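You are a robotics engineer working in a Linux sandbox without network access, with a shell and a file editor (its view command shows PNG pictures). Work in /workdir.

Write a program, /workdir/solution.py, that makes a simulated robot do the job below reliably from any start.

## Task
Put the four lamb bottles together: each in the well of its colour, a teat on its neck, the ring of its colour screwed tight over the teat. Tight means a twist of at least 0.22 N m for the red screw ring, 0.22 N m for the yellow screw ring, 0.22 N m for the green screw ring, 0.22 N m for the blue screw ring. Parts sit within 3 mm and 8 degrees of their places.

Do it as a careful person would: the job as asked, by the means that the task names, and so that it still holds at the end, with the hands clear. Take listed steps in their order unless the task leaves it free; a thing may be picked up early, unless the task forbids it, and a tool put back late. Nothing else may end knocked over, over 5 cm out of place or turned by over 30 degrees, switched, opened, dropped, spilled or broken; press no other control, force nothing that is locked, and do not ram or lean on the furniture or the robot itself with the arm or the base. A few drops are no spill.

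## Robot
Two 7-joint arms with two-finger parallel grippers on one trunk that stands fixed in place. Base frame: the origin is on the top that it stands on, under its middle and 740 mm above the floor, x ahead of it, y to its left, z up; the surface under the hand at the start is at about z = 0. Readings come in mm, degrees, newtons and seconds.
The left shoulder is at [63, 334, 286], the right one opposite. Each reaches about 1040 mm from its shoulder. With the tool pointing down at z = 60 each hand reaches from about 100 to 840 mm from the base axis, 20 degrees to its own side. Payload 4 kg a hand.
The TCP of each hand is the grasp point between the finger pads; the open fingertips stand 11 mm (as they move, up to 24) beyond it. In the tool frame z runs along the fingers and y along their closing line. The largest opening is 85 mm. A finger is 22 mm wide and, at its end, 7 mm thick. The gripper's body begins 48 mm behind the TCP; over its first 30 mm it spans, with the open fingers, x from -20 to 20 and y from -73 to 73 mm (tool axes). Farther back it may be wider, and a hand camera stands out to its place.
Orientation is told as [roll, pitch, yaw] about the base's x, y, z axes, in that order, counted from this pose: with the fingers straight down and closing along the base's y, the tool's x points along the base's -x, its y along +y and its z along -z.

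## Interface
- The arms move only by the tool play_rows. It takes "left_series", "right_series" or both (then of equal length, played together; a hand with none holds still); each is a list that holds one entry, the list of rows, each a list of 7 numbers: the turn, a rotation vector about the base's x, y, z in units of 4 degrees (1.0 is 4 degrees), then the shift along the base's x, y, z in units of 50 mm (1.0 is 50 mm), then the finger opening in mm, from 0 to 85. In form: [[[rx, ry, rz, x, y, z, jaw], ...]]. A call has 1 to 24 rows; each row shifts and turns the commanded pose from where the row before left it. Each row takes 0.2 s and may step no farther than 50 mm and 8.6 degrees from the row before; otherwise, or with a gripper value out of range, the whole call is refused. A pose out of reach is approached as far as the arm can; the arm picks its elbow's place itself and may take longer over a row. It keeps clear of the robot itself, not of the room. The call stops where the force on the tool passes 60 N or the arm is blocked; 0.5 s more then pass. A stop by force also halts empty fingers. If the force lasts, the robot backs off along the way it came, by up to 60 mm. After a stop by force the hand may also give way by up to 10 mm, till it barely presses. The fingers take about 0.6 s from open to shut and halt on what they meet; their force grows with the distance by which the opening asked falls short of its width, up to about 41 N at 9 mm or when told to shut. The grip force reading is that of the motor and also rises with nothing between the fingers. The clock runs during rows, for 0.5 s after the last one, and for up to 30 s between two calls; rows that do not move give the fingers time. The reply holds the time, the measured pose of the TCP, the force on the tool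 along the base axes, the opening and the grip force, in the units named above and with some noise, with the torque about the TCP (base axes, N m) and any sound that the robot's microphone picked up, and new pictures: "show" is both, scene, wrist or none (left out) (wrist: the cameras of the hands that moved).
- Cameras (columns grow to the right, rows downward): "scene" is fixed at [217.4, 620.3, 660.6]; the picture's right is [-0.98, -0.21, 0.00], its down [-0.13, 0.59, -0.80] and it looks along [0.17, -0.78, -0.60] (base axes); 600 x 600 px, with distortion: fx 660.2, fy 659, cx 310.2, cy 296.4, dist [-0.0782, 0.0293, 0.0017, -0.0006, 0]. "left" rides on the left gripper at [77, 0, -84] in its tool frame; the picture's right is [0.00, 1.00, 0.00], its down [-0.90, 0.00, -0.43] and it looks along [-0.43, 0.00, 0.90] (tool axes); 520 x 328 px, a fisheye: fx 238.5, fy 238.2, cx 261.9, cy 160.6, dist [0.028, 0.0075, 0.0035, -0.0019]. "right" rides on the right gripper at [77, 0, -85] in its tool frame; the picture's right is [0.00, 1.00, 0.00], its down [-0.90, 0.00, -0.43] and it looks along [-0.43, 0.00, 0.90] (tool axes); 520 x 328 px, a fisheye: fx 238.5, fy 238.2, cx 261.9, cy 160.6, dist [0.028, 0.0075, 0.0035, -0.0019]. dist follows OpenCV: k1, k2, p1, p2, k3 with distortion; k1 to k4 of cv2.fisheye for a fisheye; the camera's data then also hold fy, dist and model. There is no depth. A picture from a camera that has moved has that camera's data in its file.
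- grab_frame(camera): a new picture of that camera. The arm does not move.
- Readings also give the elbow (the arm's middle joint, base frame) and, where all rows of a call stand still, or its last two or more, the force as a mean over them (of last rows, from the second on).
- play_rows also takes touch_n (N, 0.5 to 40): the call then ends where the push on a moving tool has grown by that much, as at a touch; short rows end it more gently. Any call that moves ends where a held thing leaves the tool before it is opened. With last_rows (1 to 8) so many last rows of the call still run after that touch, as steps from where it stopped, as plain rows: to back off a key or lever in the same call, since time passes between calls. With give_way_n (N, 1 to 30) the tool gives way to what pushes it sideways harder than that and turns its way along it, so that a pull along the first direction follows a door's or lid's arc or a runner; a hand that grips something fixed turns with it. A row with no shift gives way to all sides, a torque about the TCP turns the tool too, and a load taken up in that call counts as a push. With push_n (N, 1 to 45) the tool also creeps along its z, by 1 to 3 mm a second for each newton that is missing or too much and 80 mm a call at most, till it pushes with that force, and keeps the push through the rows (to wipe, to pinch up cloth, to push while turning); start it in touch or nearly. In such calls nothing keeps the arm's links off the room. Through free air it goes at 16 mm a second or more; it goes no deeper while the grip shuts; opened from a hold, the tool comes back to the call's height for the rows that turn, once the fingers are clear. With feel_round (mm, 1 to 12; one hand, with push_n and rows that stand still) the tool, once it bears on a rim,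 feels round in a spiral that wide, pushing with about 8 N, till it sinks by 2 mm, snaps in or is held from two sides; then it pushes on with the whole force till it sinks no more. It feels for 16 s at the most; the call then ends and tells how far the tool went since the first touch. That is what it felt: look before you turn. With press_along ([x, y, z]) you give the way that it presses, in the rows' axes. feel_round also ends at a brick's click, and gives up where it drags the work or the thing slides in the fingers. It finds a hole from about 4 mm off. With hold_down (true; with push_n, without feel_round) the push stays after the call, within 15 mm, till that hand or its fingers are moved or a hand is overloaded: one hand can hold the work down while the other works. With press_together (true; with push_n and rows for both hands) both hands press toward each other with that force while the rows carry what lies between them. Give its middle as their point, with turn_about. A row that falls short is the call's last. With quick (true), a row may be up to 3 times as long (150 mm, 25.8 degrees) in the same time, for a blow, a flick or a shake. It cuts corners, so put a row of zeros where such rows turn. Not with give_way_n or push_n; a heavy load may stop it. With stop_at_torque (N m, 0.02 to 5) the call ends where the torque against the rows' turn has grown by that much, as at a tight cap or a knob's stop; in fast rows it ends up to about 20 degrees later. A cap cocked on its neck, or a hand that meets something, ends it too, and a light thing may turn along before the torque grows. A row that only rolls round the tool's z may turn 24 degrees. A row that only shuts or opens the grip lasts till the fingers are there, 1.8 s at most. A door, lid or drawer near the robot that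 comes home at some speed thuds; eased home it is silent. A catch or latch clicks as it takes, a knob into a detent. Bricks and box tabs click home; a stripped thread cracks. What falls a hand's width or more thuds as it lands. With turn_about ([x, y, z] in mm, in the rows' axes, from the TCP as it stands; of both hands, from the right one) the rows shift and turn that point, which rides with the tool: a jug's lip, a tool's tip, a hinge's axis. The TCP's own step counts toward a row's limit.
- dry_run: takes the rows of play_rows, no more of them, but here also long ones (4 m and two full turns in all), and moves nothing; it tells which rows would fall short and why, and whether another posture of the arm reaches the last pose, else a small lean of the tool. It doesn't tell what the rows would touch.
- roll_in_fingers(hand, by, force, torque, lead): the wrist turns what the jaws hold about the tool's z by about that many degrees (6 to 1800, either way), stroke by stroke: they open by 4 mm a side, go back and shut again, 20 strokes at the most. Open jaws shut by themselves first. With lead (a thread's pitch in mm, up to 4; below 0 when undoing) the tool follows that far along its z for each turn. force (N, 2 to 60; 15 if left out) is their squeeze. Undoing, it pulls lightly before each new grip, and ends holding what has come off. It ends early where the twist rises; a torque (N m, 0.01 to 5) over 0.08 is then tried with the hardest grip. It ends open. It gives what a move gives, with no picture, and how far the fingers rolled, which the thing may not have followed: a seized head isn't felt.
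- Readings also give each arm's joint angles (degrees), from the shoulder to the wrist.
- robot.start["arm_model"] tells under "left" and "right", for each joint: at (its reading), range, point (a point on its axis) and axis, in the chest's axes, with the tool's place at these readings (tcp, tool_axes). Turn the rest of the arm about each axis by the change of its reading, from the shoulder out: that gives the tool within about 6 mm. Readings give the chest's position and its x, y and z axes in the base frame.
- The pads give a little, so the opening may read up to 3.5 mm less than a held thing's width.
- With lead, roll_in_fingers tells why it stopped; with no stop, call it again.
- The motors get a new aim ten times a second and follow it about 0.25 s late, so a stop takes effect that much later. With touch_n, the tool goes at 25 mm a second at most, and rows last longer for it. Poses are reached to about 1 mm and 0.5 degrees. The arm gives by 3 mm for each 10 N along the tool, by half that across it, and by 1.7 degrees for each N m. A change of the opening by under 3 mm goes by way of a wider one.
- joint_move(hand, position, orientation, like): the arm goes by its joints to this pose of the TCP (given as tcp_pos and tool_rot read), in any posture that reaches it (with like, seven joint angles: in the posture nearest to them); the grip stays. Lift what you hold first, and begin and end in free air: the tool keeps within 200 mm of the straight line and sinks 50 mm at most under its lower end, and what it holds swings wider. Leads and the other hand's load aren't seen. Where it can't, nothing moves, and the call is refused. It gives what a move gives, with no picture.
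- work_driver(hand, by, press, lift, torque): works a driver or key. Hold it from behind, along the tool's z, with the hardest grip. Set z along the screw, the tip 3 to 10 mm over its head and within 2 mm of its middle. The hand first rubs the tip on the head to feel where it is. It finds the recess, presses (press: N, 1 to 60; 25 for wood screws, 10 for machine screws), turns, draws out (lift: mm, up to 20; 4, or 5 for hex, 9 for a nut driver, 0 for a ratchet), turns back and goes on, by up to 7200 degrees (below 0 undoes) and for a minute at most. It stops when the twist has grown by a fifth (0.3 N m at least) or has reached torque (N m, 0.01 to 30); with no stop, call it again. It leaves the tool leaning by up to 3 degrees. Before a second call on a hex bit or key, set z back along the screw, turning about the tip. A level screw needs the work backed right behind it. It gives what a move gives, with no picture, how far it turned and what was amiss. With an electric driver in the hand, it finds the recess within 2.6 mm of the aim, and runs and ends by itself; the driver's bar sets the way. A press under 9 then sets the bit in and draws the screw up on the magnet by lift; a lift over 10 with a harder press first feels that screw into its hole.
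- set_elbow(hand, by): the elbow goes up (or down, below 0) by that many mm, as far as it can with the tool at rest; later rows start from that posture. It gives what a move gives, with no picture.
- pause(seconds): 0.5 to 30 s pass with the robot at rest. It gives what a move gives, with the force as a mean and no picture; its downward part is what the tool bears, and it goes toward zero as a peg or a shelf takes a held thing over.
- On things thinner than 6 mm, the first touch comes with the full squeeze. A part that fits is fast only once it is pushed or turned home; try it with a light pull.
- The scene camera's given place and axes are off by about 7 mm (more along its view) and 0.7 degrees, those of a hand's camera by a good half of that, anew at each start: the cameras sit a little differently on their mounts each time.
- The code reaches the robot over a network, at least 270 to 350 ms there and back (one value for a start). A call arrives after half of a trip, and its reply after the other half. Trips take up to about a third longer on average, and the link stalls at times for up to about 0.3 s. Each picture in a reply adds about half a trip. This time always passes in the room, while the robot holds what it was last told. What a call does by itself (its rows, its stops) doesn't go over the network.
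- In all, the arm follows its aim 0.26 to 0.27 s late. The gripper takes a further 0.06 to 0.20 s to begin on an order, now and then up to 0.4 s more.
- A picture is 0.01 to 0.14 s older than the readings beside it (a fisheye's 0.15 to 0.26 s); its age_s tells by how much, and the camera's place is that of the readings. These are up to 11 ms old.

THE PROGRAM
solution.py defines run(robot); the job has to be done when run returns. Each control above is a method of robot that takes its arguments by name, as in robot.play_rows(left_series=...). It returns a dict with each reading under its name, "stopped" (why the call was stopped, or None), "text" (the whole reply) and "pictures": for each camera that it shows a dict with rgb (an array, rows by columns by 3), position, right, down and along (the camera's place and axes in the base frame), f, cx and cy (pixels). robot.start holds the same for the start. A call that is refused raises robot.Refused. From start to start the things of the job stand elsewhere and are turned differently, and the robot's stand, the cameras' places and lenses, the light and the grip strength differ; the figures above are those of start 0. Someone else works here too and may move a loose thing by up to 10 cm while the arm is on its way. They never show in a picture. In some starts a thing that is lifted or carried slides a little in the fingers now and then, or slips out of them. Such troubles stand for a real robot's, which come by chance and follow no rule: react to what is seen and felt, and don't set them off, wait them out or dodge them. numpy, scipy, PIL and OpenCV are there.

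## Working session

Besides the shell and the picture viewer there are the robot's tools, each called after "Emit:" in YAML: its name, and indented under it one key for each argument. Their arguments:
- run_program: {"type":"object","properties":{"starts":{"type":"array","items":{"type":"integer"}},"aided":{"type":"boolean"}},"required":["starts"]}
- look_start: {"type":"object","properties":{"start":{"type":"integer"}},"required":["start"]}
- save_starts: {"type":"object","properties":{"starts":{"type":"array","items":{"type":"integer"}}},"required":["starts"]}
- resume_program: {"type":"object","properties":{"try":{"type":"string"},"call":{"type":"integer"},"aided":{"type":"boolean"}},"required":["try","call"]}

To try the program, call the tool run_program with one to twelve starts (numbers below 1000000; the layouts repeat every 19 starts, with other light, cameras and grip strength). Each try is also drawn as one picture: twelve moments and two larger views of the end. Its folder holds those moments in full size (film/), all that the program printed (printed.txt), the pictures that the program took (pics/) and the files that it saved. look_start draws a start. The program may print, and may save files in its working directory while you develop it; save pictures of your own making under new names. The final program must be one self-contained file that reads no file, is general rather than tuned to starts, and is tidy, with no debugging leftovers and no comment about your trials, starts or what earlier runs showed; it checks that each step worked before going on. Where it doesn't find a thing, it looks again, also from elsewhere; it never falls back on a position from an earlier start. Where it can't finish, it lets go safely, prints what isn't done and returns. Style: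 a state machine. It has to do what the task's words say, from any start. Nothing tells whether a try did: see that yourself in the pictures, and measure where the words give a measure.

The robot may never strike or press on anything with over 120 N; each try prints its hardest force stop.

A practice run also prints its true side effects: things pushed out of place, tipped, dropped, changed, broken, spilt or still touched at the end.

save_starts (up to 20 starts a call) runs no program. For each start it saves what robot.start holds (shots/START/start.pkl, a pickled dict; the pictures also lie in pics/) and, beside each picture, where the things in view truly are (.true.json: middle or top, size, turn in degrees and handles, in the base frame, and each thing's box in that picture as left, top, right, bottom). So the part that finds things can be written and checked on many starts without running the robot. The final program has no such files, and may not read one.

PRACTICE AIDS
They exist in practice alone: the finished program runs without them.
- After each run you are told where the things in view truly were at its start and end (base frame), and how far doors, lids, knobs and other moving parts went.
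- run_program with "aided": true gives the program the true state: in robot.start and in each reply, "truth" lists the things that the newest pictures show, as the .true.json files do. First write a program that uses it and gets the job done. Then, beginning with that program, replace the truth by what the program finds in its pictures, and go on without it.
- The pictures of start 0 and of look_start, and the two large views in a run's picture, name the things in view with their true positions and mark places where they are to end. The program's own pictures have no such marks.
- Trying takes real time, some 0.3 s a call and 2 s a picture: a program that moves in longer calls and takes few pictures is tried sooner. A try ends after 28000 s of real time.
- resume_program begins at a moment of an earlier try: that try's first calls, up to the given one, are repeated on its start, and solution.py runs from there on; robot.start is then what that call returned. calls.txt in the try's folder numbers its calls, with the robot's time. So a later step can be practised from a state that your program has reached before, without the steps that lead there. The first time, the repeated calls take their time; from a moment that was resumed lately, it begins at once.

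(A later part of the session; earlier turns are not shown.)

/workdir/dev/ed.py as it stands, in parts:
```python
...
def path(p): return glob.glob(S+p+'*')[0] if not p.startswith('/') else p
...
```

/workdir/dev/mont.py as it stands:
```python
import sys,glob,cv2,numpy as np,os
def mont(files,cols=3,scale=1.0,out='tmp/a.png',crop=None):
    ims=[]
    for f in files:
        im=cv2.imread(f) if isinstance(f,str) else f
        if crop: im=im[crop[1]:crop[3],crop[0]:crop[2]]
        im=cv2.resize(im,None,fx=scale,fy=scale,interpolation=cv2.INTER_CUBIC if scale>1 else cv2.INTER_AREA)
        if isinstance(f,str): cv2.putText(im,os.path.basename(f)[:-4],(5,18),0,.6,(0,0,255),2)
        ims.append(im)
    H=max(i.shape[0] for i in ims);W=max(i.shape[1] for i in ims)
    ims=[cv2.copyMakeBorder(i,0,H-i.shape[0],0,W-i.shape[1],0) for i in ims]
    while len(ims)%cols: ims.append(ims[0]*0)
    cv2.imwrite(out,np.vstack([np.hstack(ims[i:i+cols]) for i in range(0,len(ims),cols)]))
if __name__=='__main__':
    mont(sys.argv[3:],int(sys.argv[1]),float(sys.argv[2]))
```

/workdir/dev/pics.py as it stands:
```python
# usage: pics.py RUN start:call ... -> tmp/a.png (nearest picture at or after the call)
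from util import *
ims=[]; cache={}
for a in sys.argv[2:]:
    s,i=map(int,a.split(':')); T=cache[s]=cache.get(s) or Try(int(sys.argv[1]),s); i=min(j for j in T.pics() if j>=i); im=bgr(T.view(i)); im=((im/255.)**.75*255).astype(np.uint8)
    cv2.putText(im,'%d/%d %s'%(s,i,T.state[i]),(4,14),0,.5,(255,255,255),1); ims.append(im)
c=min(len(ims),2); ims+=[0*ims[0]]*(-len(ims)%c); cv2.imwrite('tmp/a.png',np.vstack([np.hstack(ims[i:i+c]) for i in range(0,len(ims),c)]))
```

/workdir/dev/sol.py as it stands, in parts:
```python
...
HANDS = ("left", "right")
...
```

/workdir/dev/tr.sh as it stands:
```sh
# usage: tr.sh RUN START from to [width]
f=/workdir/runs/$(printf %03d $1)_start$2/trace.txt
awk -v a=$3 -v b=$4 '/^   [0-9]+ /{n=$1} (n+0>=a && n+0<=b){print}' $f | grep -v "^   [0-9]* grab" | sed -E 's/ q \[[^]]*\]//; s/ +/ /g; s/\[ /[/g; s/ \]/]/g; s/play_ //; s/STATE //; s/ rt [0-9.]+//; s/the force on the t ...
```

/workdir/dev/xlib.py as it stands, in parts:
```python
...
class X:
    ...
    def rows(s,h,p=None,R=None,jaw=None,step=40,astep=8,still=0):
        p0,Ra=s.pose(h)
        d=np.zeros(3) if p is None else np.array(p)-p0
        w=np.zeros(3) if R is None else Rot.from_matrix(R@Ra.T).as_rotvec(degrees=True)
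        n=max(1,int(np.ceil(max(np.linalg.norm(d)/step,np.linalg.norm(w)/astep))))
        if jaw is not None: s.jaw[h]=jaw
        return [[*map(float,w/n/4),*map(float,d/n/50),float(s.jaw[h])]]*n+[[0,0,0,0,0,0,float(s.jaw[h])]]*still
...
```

```bash
cd /workdir && for s in 20 26 21; do echo "== $s"; python3 dev/story.py 14 $s | sed 's/ q[0-9]*//g; s/| search //g' | cut -c1-1700; done
```

```text
== 20

41: | DROP green bottle hover | examine [(3, [265, -150, 60] | approach yellow bottle [120 44 64] t0 (52, 22, 0) | grip | 
59: | DROP yellow bottle carry | examine [(2, [264, -60, 60] | loose- teat [378 -284 27] t0 | examine [(2, [350, -73, 20] | loose+ teat [379 -285 27] t0 | loose- green ring [128 -181 8] t0 | examine [(2, [193, -110, 20] | loose+ green ring [128 -181 8] t0 | examine [(2, [221, 11, 20] | loose+ yellow bottle [238 -35 113] t0 | approach blue bottle [261 202 64] t0 (52, 22, 0) | grip | seat | seated blue bottle  | examine [(2, [113, 154, 20] | loose+ yellow bottle [112 153 64] t0; yellow bottle [112 153 64] t0 | approach yellow bottle [112 153 64] t0 (52, 22, 0) | grip | 124:SETBACK the right hand fell short: stopped (right hand): the held thing left the tool; the commanded pose is now the measured one | approach yellow bottle [112 153 64] t0 (52, 22, 0) | TRUE<yellow bottle [154, 8, 26] t90> | 128:SETBACK the yellow bottle is not where it was seen | loose- yellow bottle [112 153 64] t0 | examine [(2, [113, 154, 20] | loose+ yellow bottle [154 7 25] t90 | approach yellow bottle [154 7 25] t90 (52, 22, 0) | grip | set_down | TRUE<yellow bottle [154, 8, 171] t90> | TRUE<yellow bottle [114, 153, 170] t90> | examine [(2, [114, 154, 20] | TRUE<yellow bottle [115, 153, 26] t90> | loose+ teat [159 -136 27] t0; yellow bottle [114 152 25] t90 | loose- teat [103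 -64 27] t0 | approach yellow bottle [114 152 25] t90 (30, 22, 12) | grip | 165:SETBACK the right hand fell short: stopped in row 7 (right hand): the held thing left the tool; the commanded pose is now the measured one | examine [(2, [115, 152, 20] | TRUE<yellow bottle [110, 147, 26] t90> | loose+ yellow bottle [110 146 25] t90 | approach yellow bottle [110 146 25] t90 (30, 22, 12) | grip | set_down | TRUE<yellow bottle [110, 14
225: | DROP teat carry | examine [(5, [265, -61, 150] | TRUE<rubber teat [175, -223, 11] t102> | examine [(5, [175, -215, 20] | loose+ teat [174 -223 11] t101 | approach teat [377 -283 27] t0 (12, 22, 0) | grip | seat | seated teat  | 
266: | DROP teat hover | examine [(5, [265, -150, 150] | TRUE<rubber teat [382, -126, 11] t102> | loose+ teat [382 -126 11] t101 | approach teat [201 -304 27] t0 (12, 22, 0) | grip | seat | seated teat  | TRUE<rubber teat [174, -222, 82] t102> | TRUE<rubber teat [14, -147, 82] t102> | examine [(5, [13, -147, 20] | TRUE<rubber teat [14, -146, 11] t102> | loose+ teat [13 -146 11] t102 | cpu 5.6 | approach teat [13 -146 11] t102 (12, 22, -38) | grip | TRUE<rubber teat [13, -147, 11] t100> | set_down | 322:SETBACK the teat has slipped out of the fingers | examine [(5, [13, -147, 20] | TRUE<rubber teat [39, -153, 11] t102> | loose+ teat [38 -153 11] t102 | cpu 5.8 | approach teat [382 -126 11] t101 (12, 22, -30) | grip | TRUE<rubber teat [382, -125, 11] t100> | set_down | TRUE<rubber teat [381, -126, 83] t100> | examine [(5, [367, -496, 20] | loose+ teat [366 -497 27] t0 | approach teat [366 -497 27] t0 (12, 22, 0) | grip | seat | seated teat  | TRUE<rubber teat [38, -153, 84] t102> | 379:SETBACK there is no free way for the left arm | cpu 8.7 | set_down | TRUE<rubber teat [38, -152, 214] t102> | TRUE<rubber teat [416,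 -396, 97] t5> | examine [(5, [416, -394, 20] | loose+ teat [415 -398 27] t0 | approach teat [415 -398 27] t0 (12, 22, 0) | grip | seat | seated teat  | 
425: | DROP green ring lift | examine [(3, [122, -188, 20] | loose+ green ring [122 -188 8] t0; green ring [121 -188 8] t0 | approach blue ring [253 -376 8] t0 (40, 22, -12) | grip | seat | seated blue ring  | review | finish
== 26

29: | DROP yellow bottle carry | examine [(2, [238, 2, 60] | TRUE<yellow bottle [65, 68, 26] t90> | cpu 5.1 | loose+ yellow bottle [64 67 25] t90; yellow bottle [64 67 25] t90 | approach red bottle [348 196 64] t0 (52, 22, 0) | grip | 
47: | DROP red bottle lift | examine [(1, [350, 196, 20] | loose+ red bottle [350 195 64] t0; red bottle [350 195 64] t0 | approach green bottle [436 263 64] t0 (52, 22, 0) | grip | seat | seated green bottle  | TRUE<yellow bottle [66, 68, 171] t90> | TRUE<yellow bottle [364, 256, 170] t91> | TRUE<yellow bottle [364, 256, 26] t90> | 124:SETBACK the yellow bottle is not where it was seen | loose- yellow bottle [64 68 25] t90 | examine [(2, [65, 68, 20] | examine [(2, [346, 240, 20] | loose+ yellow bottle [364 256 25] t89 | approach yellow bottle [364 256 25] t89 (52, 22, -30) | grip | 139:SETBACK the yellow bottle is not free for the fingers | examine [(2, [364, 256, 20] | TRUE<yellow bottle [314, 320, 26] t90> | loose+ yellow bottle [313 319 26] t90 | approach yellow bottle [313 319 26] t90 (52, 22, -12) | grip | set_down | TRUE<yellow bottle [314, 318, 172] t90> | examine [(2, [214, 408, 20] | loose+ yellow bottle [213 408 64] t0 | approach yellow bottle [213 408 64] t0 (52, 22, -12) | grip | seat | seated yellow bottle  | 
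242: | DROP teat carry | examine [(5, [276, 65, 150] | TRUE<rubber teat [474, 19, 11] t102> | examine [(5, [460, 17, 20] | loose+ teat [474 18 11] t101 | approach teat [474 18 11] t101 (20, 22, 0) | grip | set_down | TRUE<rubber teat [473, 17, 82] t102> | TRUE<rubber teat [563, 256, 83] t102> | examine [(5, [565, 255, 20] | TRUE<rubber teat [564, 255, 11] t102> | loose+ teat [564 254 11] t101 | approach teat [564 254 11] t101 (12, 22, -38) | grip | set_down | examine [(5, [563, 257, 20] | loose+ teat [563 257 27] t0; teat [563 257 27] t0 | approach teat [563 257 27] t0 (12, 22, 0) | grip | 
307: | DROP teat carry | approach teat [562 257 27] t0 (12, 22, 0) | TRUE<rubber teat [424, 116, 11] t102> | 314:SETBACK the teat is not where it was seen | loose- teat [562 257 27] t0 | examine [(5, [563, 257, 20] | loose+ teat [425 115 11] t101 | approach teat [425 115 11] t101 (12, 22, -22) | grip | set_down | TRUE<rubber teat [423, 115, 82] t102> | examine [(5, [565, 258, 20] | loose+ teat [565 257 27] t0 | approach teat [565 257 27] t0 (12, 22, 0) | grip | seat | seated teat  | 
372: | DROP green ring lift | examine [(3, [396, 59, 20] | loose+ green ring [396 59 8] t0; green ring [396 59 8] t0 | approach red ring [89 -184 8] t0 (40, 22, 0) | grip | seat | seated red ring  | 
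438: | DROP blue ring carry | examine [(4, [267, -187, 195] | TRUE<blue ring [258, -186, 173] t50> | loose+ blue ring [258 -185 173] t50 | approach yellow ring [171 -111 8] t0 (40, 22, 0) | grip | seat | loose- yellow ring [171 -111 8] t0 | seated yellow ring  | TRUE<blue ring [256, -184, 225] t51> | examine [(4, [168, -495, 20] | loose+ blue ring [168 -498 8] t0; blue ring [168 -499 8] t0 | approach blue ring [168 -499 8] t0 (40, 22, -12) | grip | seat | loose- blue ring [167 -499 8] t0 | seated blue ring  | review | finish
== 21
search | examine [(2, [379, 45, 20] | loose+ blue bottle [231 52 64] t0; yellow bottle [381 28 64] t0 | loose- blue ring [246 72 8] t0 | approach yellow bottle [381 28 64] t0 (52, 22, 0) | grip | 
41: | DROP yellow bottle hover | examine [(2, [265, -261, 60] | approach red bottle [223 -37 64] t0 (52, 22, 0) | grip | seat | seated red bottle  | 
111: | DROP blue bottle lift | examine [(4, [232, 51, 20] | loose+ blue bottle [231 51 64] t0 | approach blue bottle [231 51 64] t0 (52, 22, 0) | grip | 127:SETBACK the right hand fell short: stopped in row 7 (right hand): the held thing left the tool; the commanded pose is now the measured one | examine [(4, [232, 52, 20] | TRUE<blue bottle [355, 42, 26] t90> | loose+ blue bottle [355 41 26] t89 | approach blue bottle [355 41 26] t89 (52, 22, -30) | grip | 141:SETBACK the right hand fell short: stopped in row 7 (right hand): the held thing left the tool; the commanded pose is now the measured one | examine [(4, [358, 42, 20] | TRUE<blue bottle [348, 44, 26] t90> | loose+ blue bottle [348 43 26] t89 | approach blue bottle [348 43 26] t89 (52, 22, -38) | grip | set_down | TRUE<blue bottle [348, 45, 170] t90> | examine [(4, [516, 4, 20] | loose+ blue bottle [515 3 64] t0 | approach blue bottle [515 3 64] t0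 (52, 22, 0) | grip | seat | seated blue bottle  | 
236: | DROP teat carry | examine [(5, [271, -355, 150] | examine [(5, [321, -417, 20] | loose+ teat [297 -386 73] t4 | approach teat [95 -455 27] t0 (12, 22, -22) | grip | seat | seated teat  | 
276: | DROP blue ring carry | examine [(4, [265, -437, 195] | TRUE<blue ring [799, -514, -719] t90> | approach green ring [369 -631 8] t0 (40, 22, 0) | loose- yellow ring [234 -628 8] t0 | grip | seat | seated green ring  | review | loose- teat [297 -386 73] t4 | examine [(5, [265, -261, 150] | examine [(5, [323, -408, 20] | loose+ teat [298 -387 77] t0 | approach teat [298 -387 77] t0 (12, 22, 0) | grip | set_down | examine [(5, [416, -396, 20] | loose+ teat [415 -396 27] t0 | approach teat [415 -396 27] t0 (12, 22, 0) | grip | seat | seated teat  | approach yellow ring [231 -633 8] t0 (40, 22, 0) | grip | 
536: | DROP yellow ring lift | examine [(2, [232, -635, 20] | loose+ yellow ring [229 -634 8] t0; yellow ring [230 -634 8] t0 | 579:SETBACK there is no free way for the right arm | cpu 9.7 | cpu 4.8 | approach yellow ring [230 -634 8] t0 (40, 22, 0) | grip | 604:SETBACK the right hand fell short: stopped (right hand): the held thing left the tool; the commanded pose is now the measured one | loose+ yellow ring [299 -535 8] t0 | loose- yellow ring [230 -634 8] t0 | approach yellow ring [299 -535 8] t0 (40, 22, 0) | grip | seat | seated yellow ring  | review | examine [(4, [265, -437, 195] | review | finish
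```

```bash
cd /workdir && sh dev/tr.sh 14 29 18 48 170; sh dev/tr.sh 14 28 279 283 190;  sh dev/tr.sh 14 20 317 322 190
```

```text
 19 joint l t 63.5 [232.6 -313.5 187.1] [0.2 0. -165.1] [-0.4 -0.4 0.4] Mz -0.01 o 85.2 0.0 
calibrate 
survey 
 loose+ yellow ring [376.8 -507.1 8.7] tilt 0 q 0.73; blue ring [311.6 -720.3 8.7] tilt 0 q 0.71; red ring [169.5 -513.8 8.7] tilt 0 q 0.79; rubber teat [136.7 -436.8 27.
 rack [265.4 -304.9] -89.72246021676064 [[3.25, 0.99, -0.19, -0.37, 0.22, -0.16], [2.93, 1.69, 1.8, 0.06, 0.24, -0.25]] [array([469.2, -253.9, -86.7]), array([549.8, 446.
choose 
approach yellow bottle [110.6 47.1 64.] tilt 0 q 0.58 (52, 22.0, 0)
 21 l t 66.7 [232.6 -313.5 187.1] [0.2 0. -165.1] [-0.4 -0.2 0.] Mz 0.02 o 74.5 0.1 
 22 joint l t 71.7 [110.3 47.1 157.2] [0.2 0.3 -118.5] [0.2 0.2 0.2] Mz -0.01 o 74.5 0.1 
aim 
grip yellow bottle [112. 47.3 64.] tilt 0 q 0.63 
 24 l {'touch_n': 6.0} t 76.0 [110.9 47.8 88.3] [-0.2 -0.3 -119.] [-0.4 -1.2 -0.2] Mz -0.02 o 74.5 0.0 
 25 l t 78.2 [111. 47.8 88.6] [-0.2 -0.3 -119.] [1.2 -0.3 -0.4] Mz 0.01 o 52.1 33.8 
 27 l t 80.8 [112. 46.8 235.5] [-0.2 -0.3 -119.] [0.1 0.4 -0.6] Mz 0.04 o 52.1 34.0 
 load [-0.3 0. 88.6] slant -0.3 foot [111.4 46.3 146.9]
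carry 
 29 joint l t 85.8 [265.6 -261.4 242.3] [0.2 0. -179.8] [-0.1 -0.3 -0.3] Mz 0.0 o 52.1 33.9 
seat 
 31 l {'touch_n': 4.0} t 91.3 [265.8 -259.5 145.7] [-0.4 -0.5 -179.7] [0.1 0.3 -0.1] Mz -0.02 o 52.1 33.8 
 32 l {'touch_n': 8.0} t 95.7 [264.9 -261. 98.6] [0.1 -0.6 -179.7] [1. 0.8 0.9] Mz 0.01 o 52.1 34.1 { row 17 : TOUCH"}
 load [-0.3 0. 88.6] slant -0.3 foot [263.7 -261.2 10.]
release 
 33 l t 97.3 [263.9 -260.7 98.7] [0.1 -0.5 -179.7] [0.2 1.2 -1.] Mz 0.0 o 74.2 0.1 
 34 l t 99.0 [265.6 -260.7 167.1] [0.1 -0.5 -179.7] [-0.5 0.7 -0.8] Mz -0.02 o 74.2 0.0 
 seated yellow bottle [263.6 -261.2 74.] tilt 0 q 0.60 off [-1.6 -0.3 0.]
choose 
approach green bottle [143. -122.6 64.] tilt 0 q 0.42 (52, 22.0, 12)
 36 joint l t 102.9 [141.8 -122.3 158.7] [0. 12.3 153.7] [0.2 -0.6 0.5] Mz -0.05 o 74.2 0.0 
aim 
grip green bottle [143.3 -122.7 64.] tilt 0 q 0.69 
 38 l {'touch_n': 6.0} t 107.5 [141.7 -122.9 88.] [0.1 11.7 153.8] [-0.6 -0.2 0.6] Mz 0.02 o 74.2 0.1 
 39 l t 109.6 [141.6 -122.8 88.2] [0.1 11.7 153.8] [0.1 0.7 0.4] Mz -0.01 o 52.3 33.8 
 41 l t 112.3 [141.2 -121.5 232.7] [0.2 11.7 153.8] [-0.6 0.3 0.1] Mz -0.02 o 52.3 33.8 
 load [-16.7 0. 86.6] slant 11.7 foot [142.1 -122.3 144.5]
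carry 
 43 joint l t 118.1 [265.6 -348.3 242.3] [-0.1 11.7 90.3] [-0.3 -0.3 -0.8] Mz 0.02 o 52.3 33.5 
seat 
 45 l {'touch_n': 4.0} t 123.4 [265.6 -345.6 146.8] [-0.1 11.6 90.3] [-0.1 -0.1 -0.2] Mz -0.01 o 52.3 34.1 
 46 l {'touch_n': 8.0} t 125.9 [263.5 -348.9 133.6] [0.1 11.7 90.] [0.4 0.6 1.4] Mz 0.04 o 52.3 34.0 { row 9 : TOUCH"}
 47 l t 127.9 [264.6 -347.5 243.9] [0.2 11.7 90.5] [0.2 -1. -1.8] Mz 0.01 o 52.3 33.9 
 load [-17.3 0. 89.6] slant 11.7 foot [264.3 -348.7 152.7]
seat 
 279 joint r t 615.9 [167.3 -110.6 273.2] [2.4 -18.4 167.1] [0.9 0.3 -0.1] Mz 0.02 o 33.9 0.2 
 280 joint r t 620.4 [173. -58. 91.2] [-0.3 -46. -62.8] [0.5 -0.9 0.6] Mz -0.01 o 33.9 0.0 
aim 
grip rubber teat [177. -86.4 11.1] tilt 101 q 0.64 
 282 r {'touch_n': 6.0} t 624.6 [171.6 -57.3 27.1] [0.4 -46.1 -64.4] [0.7 0.5 -0.1] Mz 0.04 o 33.9 0.0 
 283 r t 626.2 [171.6 -57.2 27.4] [0.4 -46.1 -64.3] [0.7 0.1 -0.2] Mz 0.0 o 0.0 26.7 
 SETBACK the rubber teat is not properly between the fingers
recover 
 317 joint l t 734.6 [37.9 -160.6 91.4] [0.2 -37.9 149.3] [0. -0.7 0.1] Mz 0.01 o 33.9 0.1 
aim 
grip rubber teat [13.1 -147.1 11.1] tilt 102 q 0.68 
 319 l {'touch_n': 6.0} t 738.9 [37. -162.1 28.8] [-0.1 -38.3 149.] [0.2 -0.3 0.4] Mz -0.01 o 33.9 0.0 
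 320 l t 740.3 [36.7 -162.1 28.5] [-0.1 -38.3 149.] [0.4 -0.8 0.2] Mz 0.03 o 12.4 23.9 
 322 l t 742.5 [36.9 -162. 99.9] [0. -38.2 149.] [-0.7 0.2 0.4] Mz 0.0 o 0.0 19.2 
 load [-35.5 0. 43.] slant 63.7 foot [-9.8 -133.9 88.1]
set_down 
 SETBACK the rubber teat has slipped out of the fingers
recover 
```

```bash
cd /workdir && sh dev/tr.sh 14 29 48 88 150 | grep -v '^seat\|touch_n.: 4.0} t 1[2-9][0-9].* \[26'; python3 - <<'E'
import sys; sys.path.insert(0,'dev')
from util import *
log=pickle.load(open('runs/014_start29/log.pkl','rb'))
for n in (42,44,48,52,56,60,64,68,72):
    r=log[n][2]
    for t in r.get('truth') or []:
        if t['name']=='green bottle': print(n,log[n][0],r['left_tcp_pos'],r['left_tool_rot'],{k:t[k] for k in t if k in('centre','yaw','tilt','foot_top_z')})
E
python3 dev/pics.py 14 29:44 29:48 29:30 29:42
```

```text
 50 l {'touch_n': 8.0} t 137.8 [264.6 -347.5 98.2] [-0.1 11.8 89.9] [-1. 1.7 5.8] Mz 0.01 o 52.3 33.6 
 51 l t 140.1 [261.8 -347.2 240.4] [-0.2 11.5 90.4] [-0.1 0. -1.2] Mz 0.0 o 52.3 33.7 
 load [-17.3 0. 89.6] slant 11.7 foot [262.1 -348.1 149.2]
 54 l {'touch_n': 8.0} t 149.6 [266. -346.4 98.3] [0. 11.8 90.5] [0.4 -0.9 4.9] Mz -0.01 o 52.3 33.4 
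 55 l t 151.8 [265.1 -341.9 238.5] [-0.1 11.4 90.] [-0.4 -0.9 -1.] Mz 0.03 o 52.3 33.7 
 load [-17.3 0. 89.6] slant 11.7 foot [265.3 -342.6 147.3]
 58 l {'touch_n': 8.0} t 159.7 [264.4 -349.9 135.] [0.2 11.4 90.3] [-0.9 0.8 0.1] Mz -0.02 o 52.3 34.3 { row 8 : TOUCH"}
 59 l t 161.7 [265.4 -350.3 245.] [0.1 11.7 90.4] [-0.4 0. -2.] Mz 0.01 o 52.3 33.3 
 load [-17.3 0. 89.6] slant 11.7 foot [265.2 -351.5 153.8]
 62 l {'touch_n': 8.0} t 169.7 [260.8 -348.2 135.5] [-0.4 11.8 89.8] [0.8 -0.4 0.3] Mz -0.02 o 52.3 33.3 { row 8 : TOUCH"}
 63 l t 171.5 [264.9 -345.9 244.4] [0.1 11.9 89.9] [-0.2 0.3 0.] Mz -0.01 o 52.3 33.8 
 load [-17.3 0. 89.6] slant 11.7 foot [264.7 -347.4 153.2]
 66 l {'touch_n': 8.0} t 179.6 [267.1 -348.4 134.5] [-0.4 11.6 90.2] [-0.5 0.5 -0.1] Mz 0.0 o 52.3 33.6 { row 9 : TOUCH"}
 67 l t 181.6 [265.1 -343. 247.2] [0.2 11.5 90.3] [-0.1 -0.3 -0.6] Mz 0.02 o 52.3 33.4 
 load [-17.3 0. 89.6] slant 11.7 foot [264.8 -343.9 156.]
 70 l {'touch_n': 8.0} t 191.3 [264.3 -345.2 98.3] [0.3 12.1 90.3] [-0.8 -1. 5.] Mz 0.03 o 52.3 33.9 
 71 l t 193.7 [265.3 -342.1 242.1] [-0.3 11.7 90.] [0. 0.1 -1.] Mz 0.01 o 52.3 33.5 
 load [-17.3 0. 89.6] slant 11.7 foot [265.8 -343.3 150.9]
 74 l {'touch_n': 8.0} t 201.5 [264.7 -350.7 135.4] [-0.1 11.4 90.4] [0.8 2. 0.1] Mz -0.02 o 52.3 34.1 { row 7 : TOUCH"}
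 75 l t 203.3 [263.1 -351.7 244.] [0.4 11.8 90.] [0.9 -0.1 -0.7] Mz -0.02 o 52.3 33.8 
 load [-17.3 0. 89.6] slant 11.7 foot [262.5 -353.1 152.8]
 SETBACK the green bottle does not go into its place
recover 
 76 l t 204.5 [262.8 -351.8 245.1] [0.3 11.9 90.] [0.6 -1.2 -0.3] Mz 0.01 o 52.3 33.9 
 77 l t 206.1 [262.2 -352.8 293.4] [0.3 11.8 90.] [-0.8 0.8 -0.5] Mz -0.01 o 52.3 33.6 
set_down 
 79 joint l t 212.9 [133.8 29. 342.2] [0.3 0. 58.5] [0. -0.2 -0.8] Mz -0.01 o 52.3 33.6 
 80 joint l t 215.4 [65.9 -145.7 235.3] [-0.1 11.8 29.9] [0.1 -0.1 0.1] Mz 0.01 o 52.3 33.6 
 82 l {'touch_n': 4.0} t 221.5 [66.2 -146. 122.8] [-0.1 11.8 29.9] [0.5 0. -1.2] Mz 0.0 o 52.3 33.3 
 83 l {'touch_n': 4.0} t 223.3 [65.4 -144.6 97.4] [-0.1 11.8 29.9] [-0.4 -0.9 -0.5] Mz -0.04 o 52.3 33.8 
 84 l {'touch_n': 2.5} t 226.4 [66. -146.3 88.3] [-0.1 11.8 29.9] [0.3 -0.6 0.8] Mz 0.0 o 52.3 33.2 { row 12 : TOUCH"}
 85 l t 228.1 [66. -146.3 88.3] [-0.1 11.7 29.9] [-0.2 0. -0.3] Mz 0.03 o 74.1 0.0 
 86 l t 229.7 [65.5 -146.6 160.3] [-0.2 11.7 29.9] [-0.1 0.4 -0.2] Mz 0.02 o 74.1 0.0 
choose 
examine [(3, [65.0, -147.0, 20.0]), (5, [294.0, -158.0, 20.0]), (5, [206.0, -263.0, 20.0])] 
 87 l t 231.2 [65.2 -146.5 159.9] [0.1 12. 29.9] [0. 0.1 -0.2] Mz 0.01 o 84.8 0.0 
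 88 joint l t 233.1 [80.9 -138.2 230.7] [-0.1 0. 30.1] [-0.2 1.6 -0.5] Mz 0.0 o 84.8 0.1 Traceback (most recent call last):
  File "<stdin>", line 7, in <module>
KeyError: 'left_tcp_pos'
```

View /workdir/tmp/a.png

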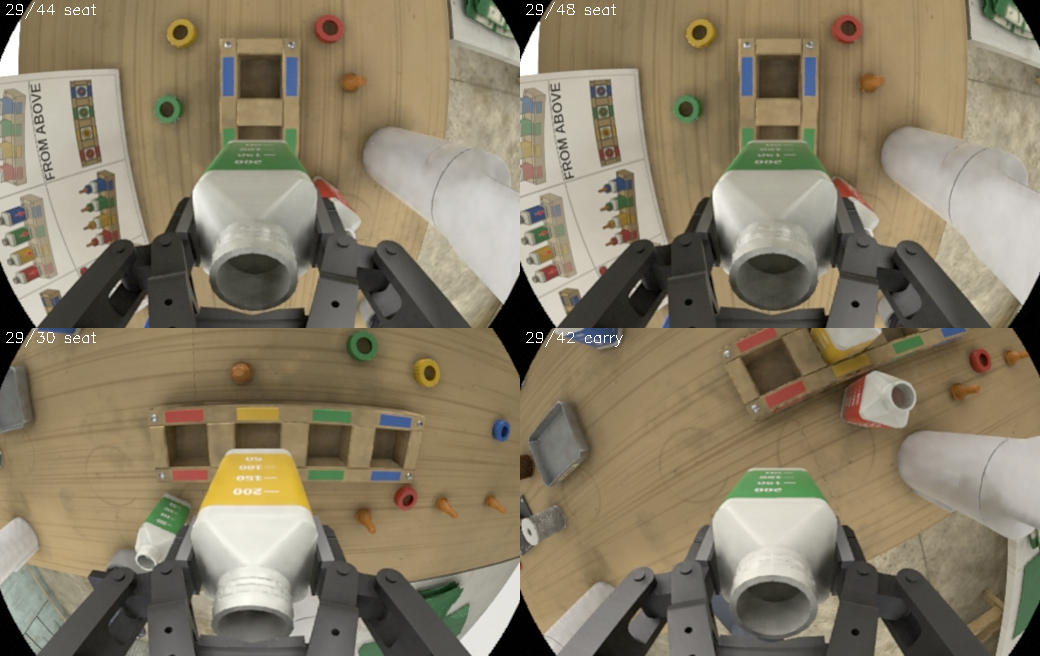

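```bash
cd /workdir && python3 - <<'E'
import sys; sys.path.insert(0,'dev')
from util import *
log=pickle.load(open('runs/014_start29/log.pkl','rb'))
for n in (32,49,50,53,54):
    k=log[n][1]; rows=np.array(k['left_series'][0]); r=log[n][2]
    print(n,len(rows),(rows[:,3:6].sum(0)*50).round(1),r['left_tcp_pos'],r['left_force'],r['stopped'])
# all seat descents in runs 12-14: commanded end vs reached
import glob
res=[]
for d in sorted(glob.glob('runs/01[234]_*')):
    log=pickle.load(open(d+'/log.pkl','rb')); last={}
    for n,(name,k,r) in enumerate(log):
        if not isinstance(r,dict): continue
        if name=='play_rows' and k.get('touch_n')==8.0:
            h='left' if 'left_series' in k else 'right'; rows=np.array(k[h+'_series'][0]); end=last[h][2]+rows[:,5].sum()*50
            res.append((round(r[h+'_tcp_pos'][2]-end,1),bool(r['stopped'])))
        for h in HANDS:
            if h+'_tcp_pos' in r: last[h]=r[h+'_tcp_pos']
print(sorted(x for x,s in res if s)); print(sorted(x for x,s in res if not s))
E
```

```text
32 17 [ -0.6  -0.9 -55.1] [264.9, -261.0, 98.6] [1.0, 0.8, 0.9] stopped in row 17 (left hand): the force on the tool changed by as much as was asked; the commanded pose now lies on the row's line, as far along as the tool got
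49 21 [ -0.1  -0.1 -96.5] [265.1, -348.1, 149.3] [0.2, -0.3, -0.4] None
50 18 [ -0.6   0.5 -56.1] [264.6, -347.5, 98.2] [-1.0, 1.7, 5.8] None
53 20 [  2.9   1.5 -93. ] [266.4, -346.9, 148.4] [0.2, -0.3, -0.3] None
54 17 [ -1.7   1.2 -55.2] [266.0, -346.4, 98.3] [0.4, -0.9, 4.9] None
[np.float64(4.7), np.float64(5.0), np.float64(5.1), np.float64(5.8), np.float64(6.7), np.float64(7.5), np.float64(7.5), np.float64(7.7), np.float64(7.8), np.float64(7.8), np.float64(7.8), np.float64(7.8), np.float64(7.8), np.float64(7.8), np.float64(7.8), np.float64(7.9), np.float64(7.9), np.float64(7.9), np.float64(7.9), np.float64(7.9), np.float64(7.9), np.float64(7.9), np.float64(7.9), np.float64(7.9), np.float64(7.9), np.float64(7.9), np.float64(7.9), np.float64(7.9), np.float64(7.9), np.float64(7.9), np.float64(8.0), np.float64(8.0), np.float64(8.0), np.float64(8.0), np.float64(8.0), np.float64(8.0), np.float64(8.0), np.float64(8.0), np.float64(8.0), np.float64(8.0), np.float64(8.0), np.float64(8.0), np.float64(8.0), np.float64(8.0), np.float64(8.0), np.float64(8.0), np.float64(8.0), np.float64(8.1), np.float64(8.1), np.float64(8.1), np.float64(8.1), np.float64(8.1), np.float64(8.1), np.float64(8.1), np.float64(8.1), np.float64(8.1), np.float64(8.1), np.float64(8.1), np.float64(8.1), np.float64(8.1), np.float64(8.1), np.float64(8.1), np.float64(8.1), np.float64(8.1), np.float64(8.1), np.float64(8.1), np.float64(8.1), np.float64(8.1), np.float64(8.1), np.float64(8.1), np.float64(8.2), np.float64(8.2), np.float64(8.2), np.float64(8.2), np.float64(8.2), np.float64(8.2), np.float64(8.2), np.float64(8.2), np.float64(8.2), np.float64(8.2), np.float64(8.2), np.float64(8.3), np.float64(8.3), np.float64(8.3), np.float64(8.3), np.float64(8.3), np.float64(8.3), np.float64(8.3), np.float64(8.4), np.float64(8.5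), np.float64(9.5), np.float64(10.6), np.float64(11.7), np.float64(40.4), np.float64(41.3), np.float64(41.8), np.float64(42.1), np.float64(42.2), np.float64(42.3), np.float64(43.4)]
[np.float64(4.8), np.float64(4.8), np.float64(4.9), np.float64(5.0), np.float64(5.0), np.float64(5.1), np.float64(5.1)]
```

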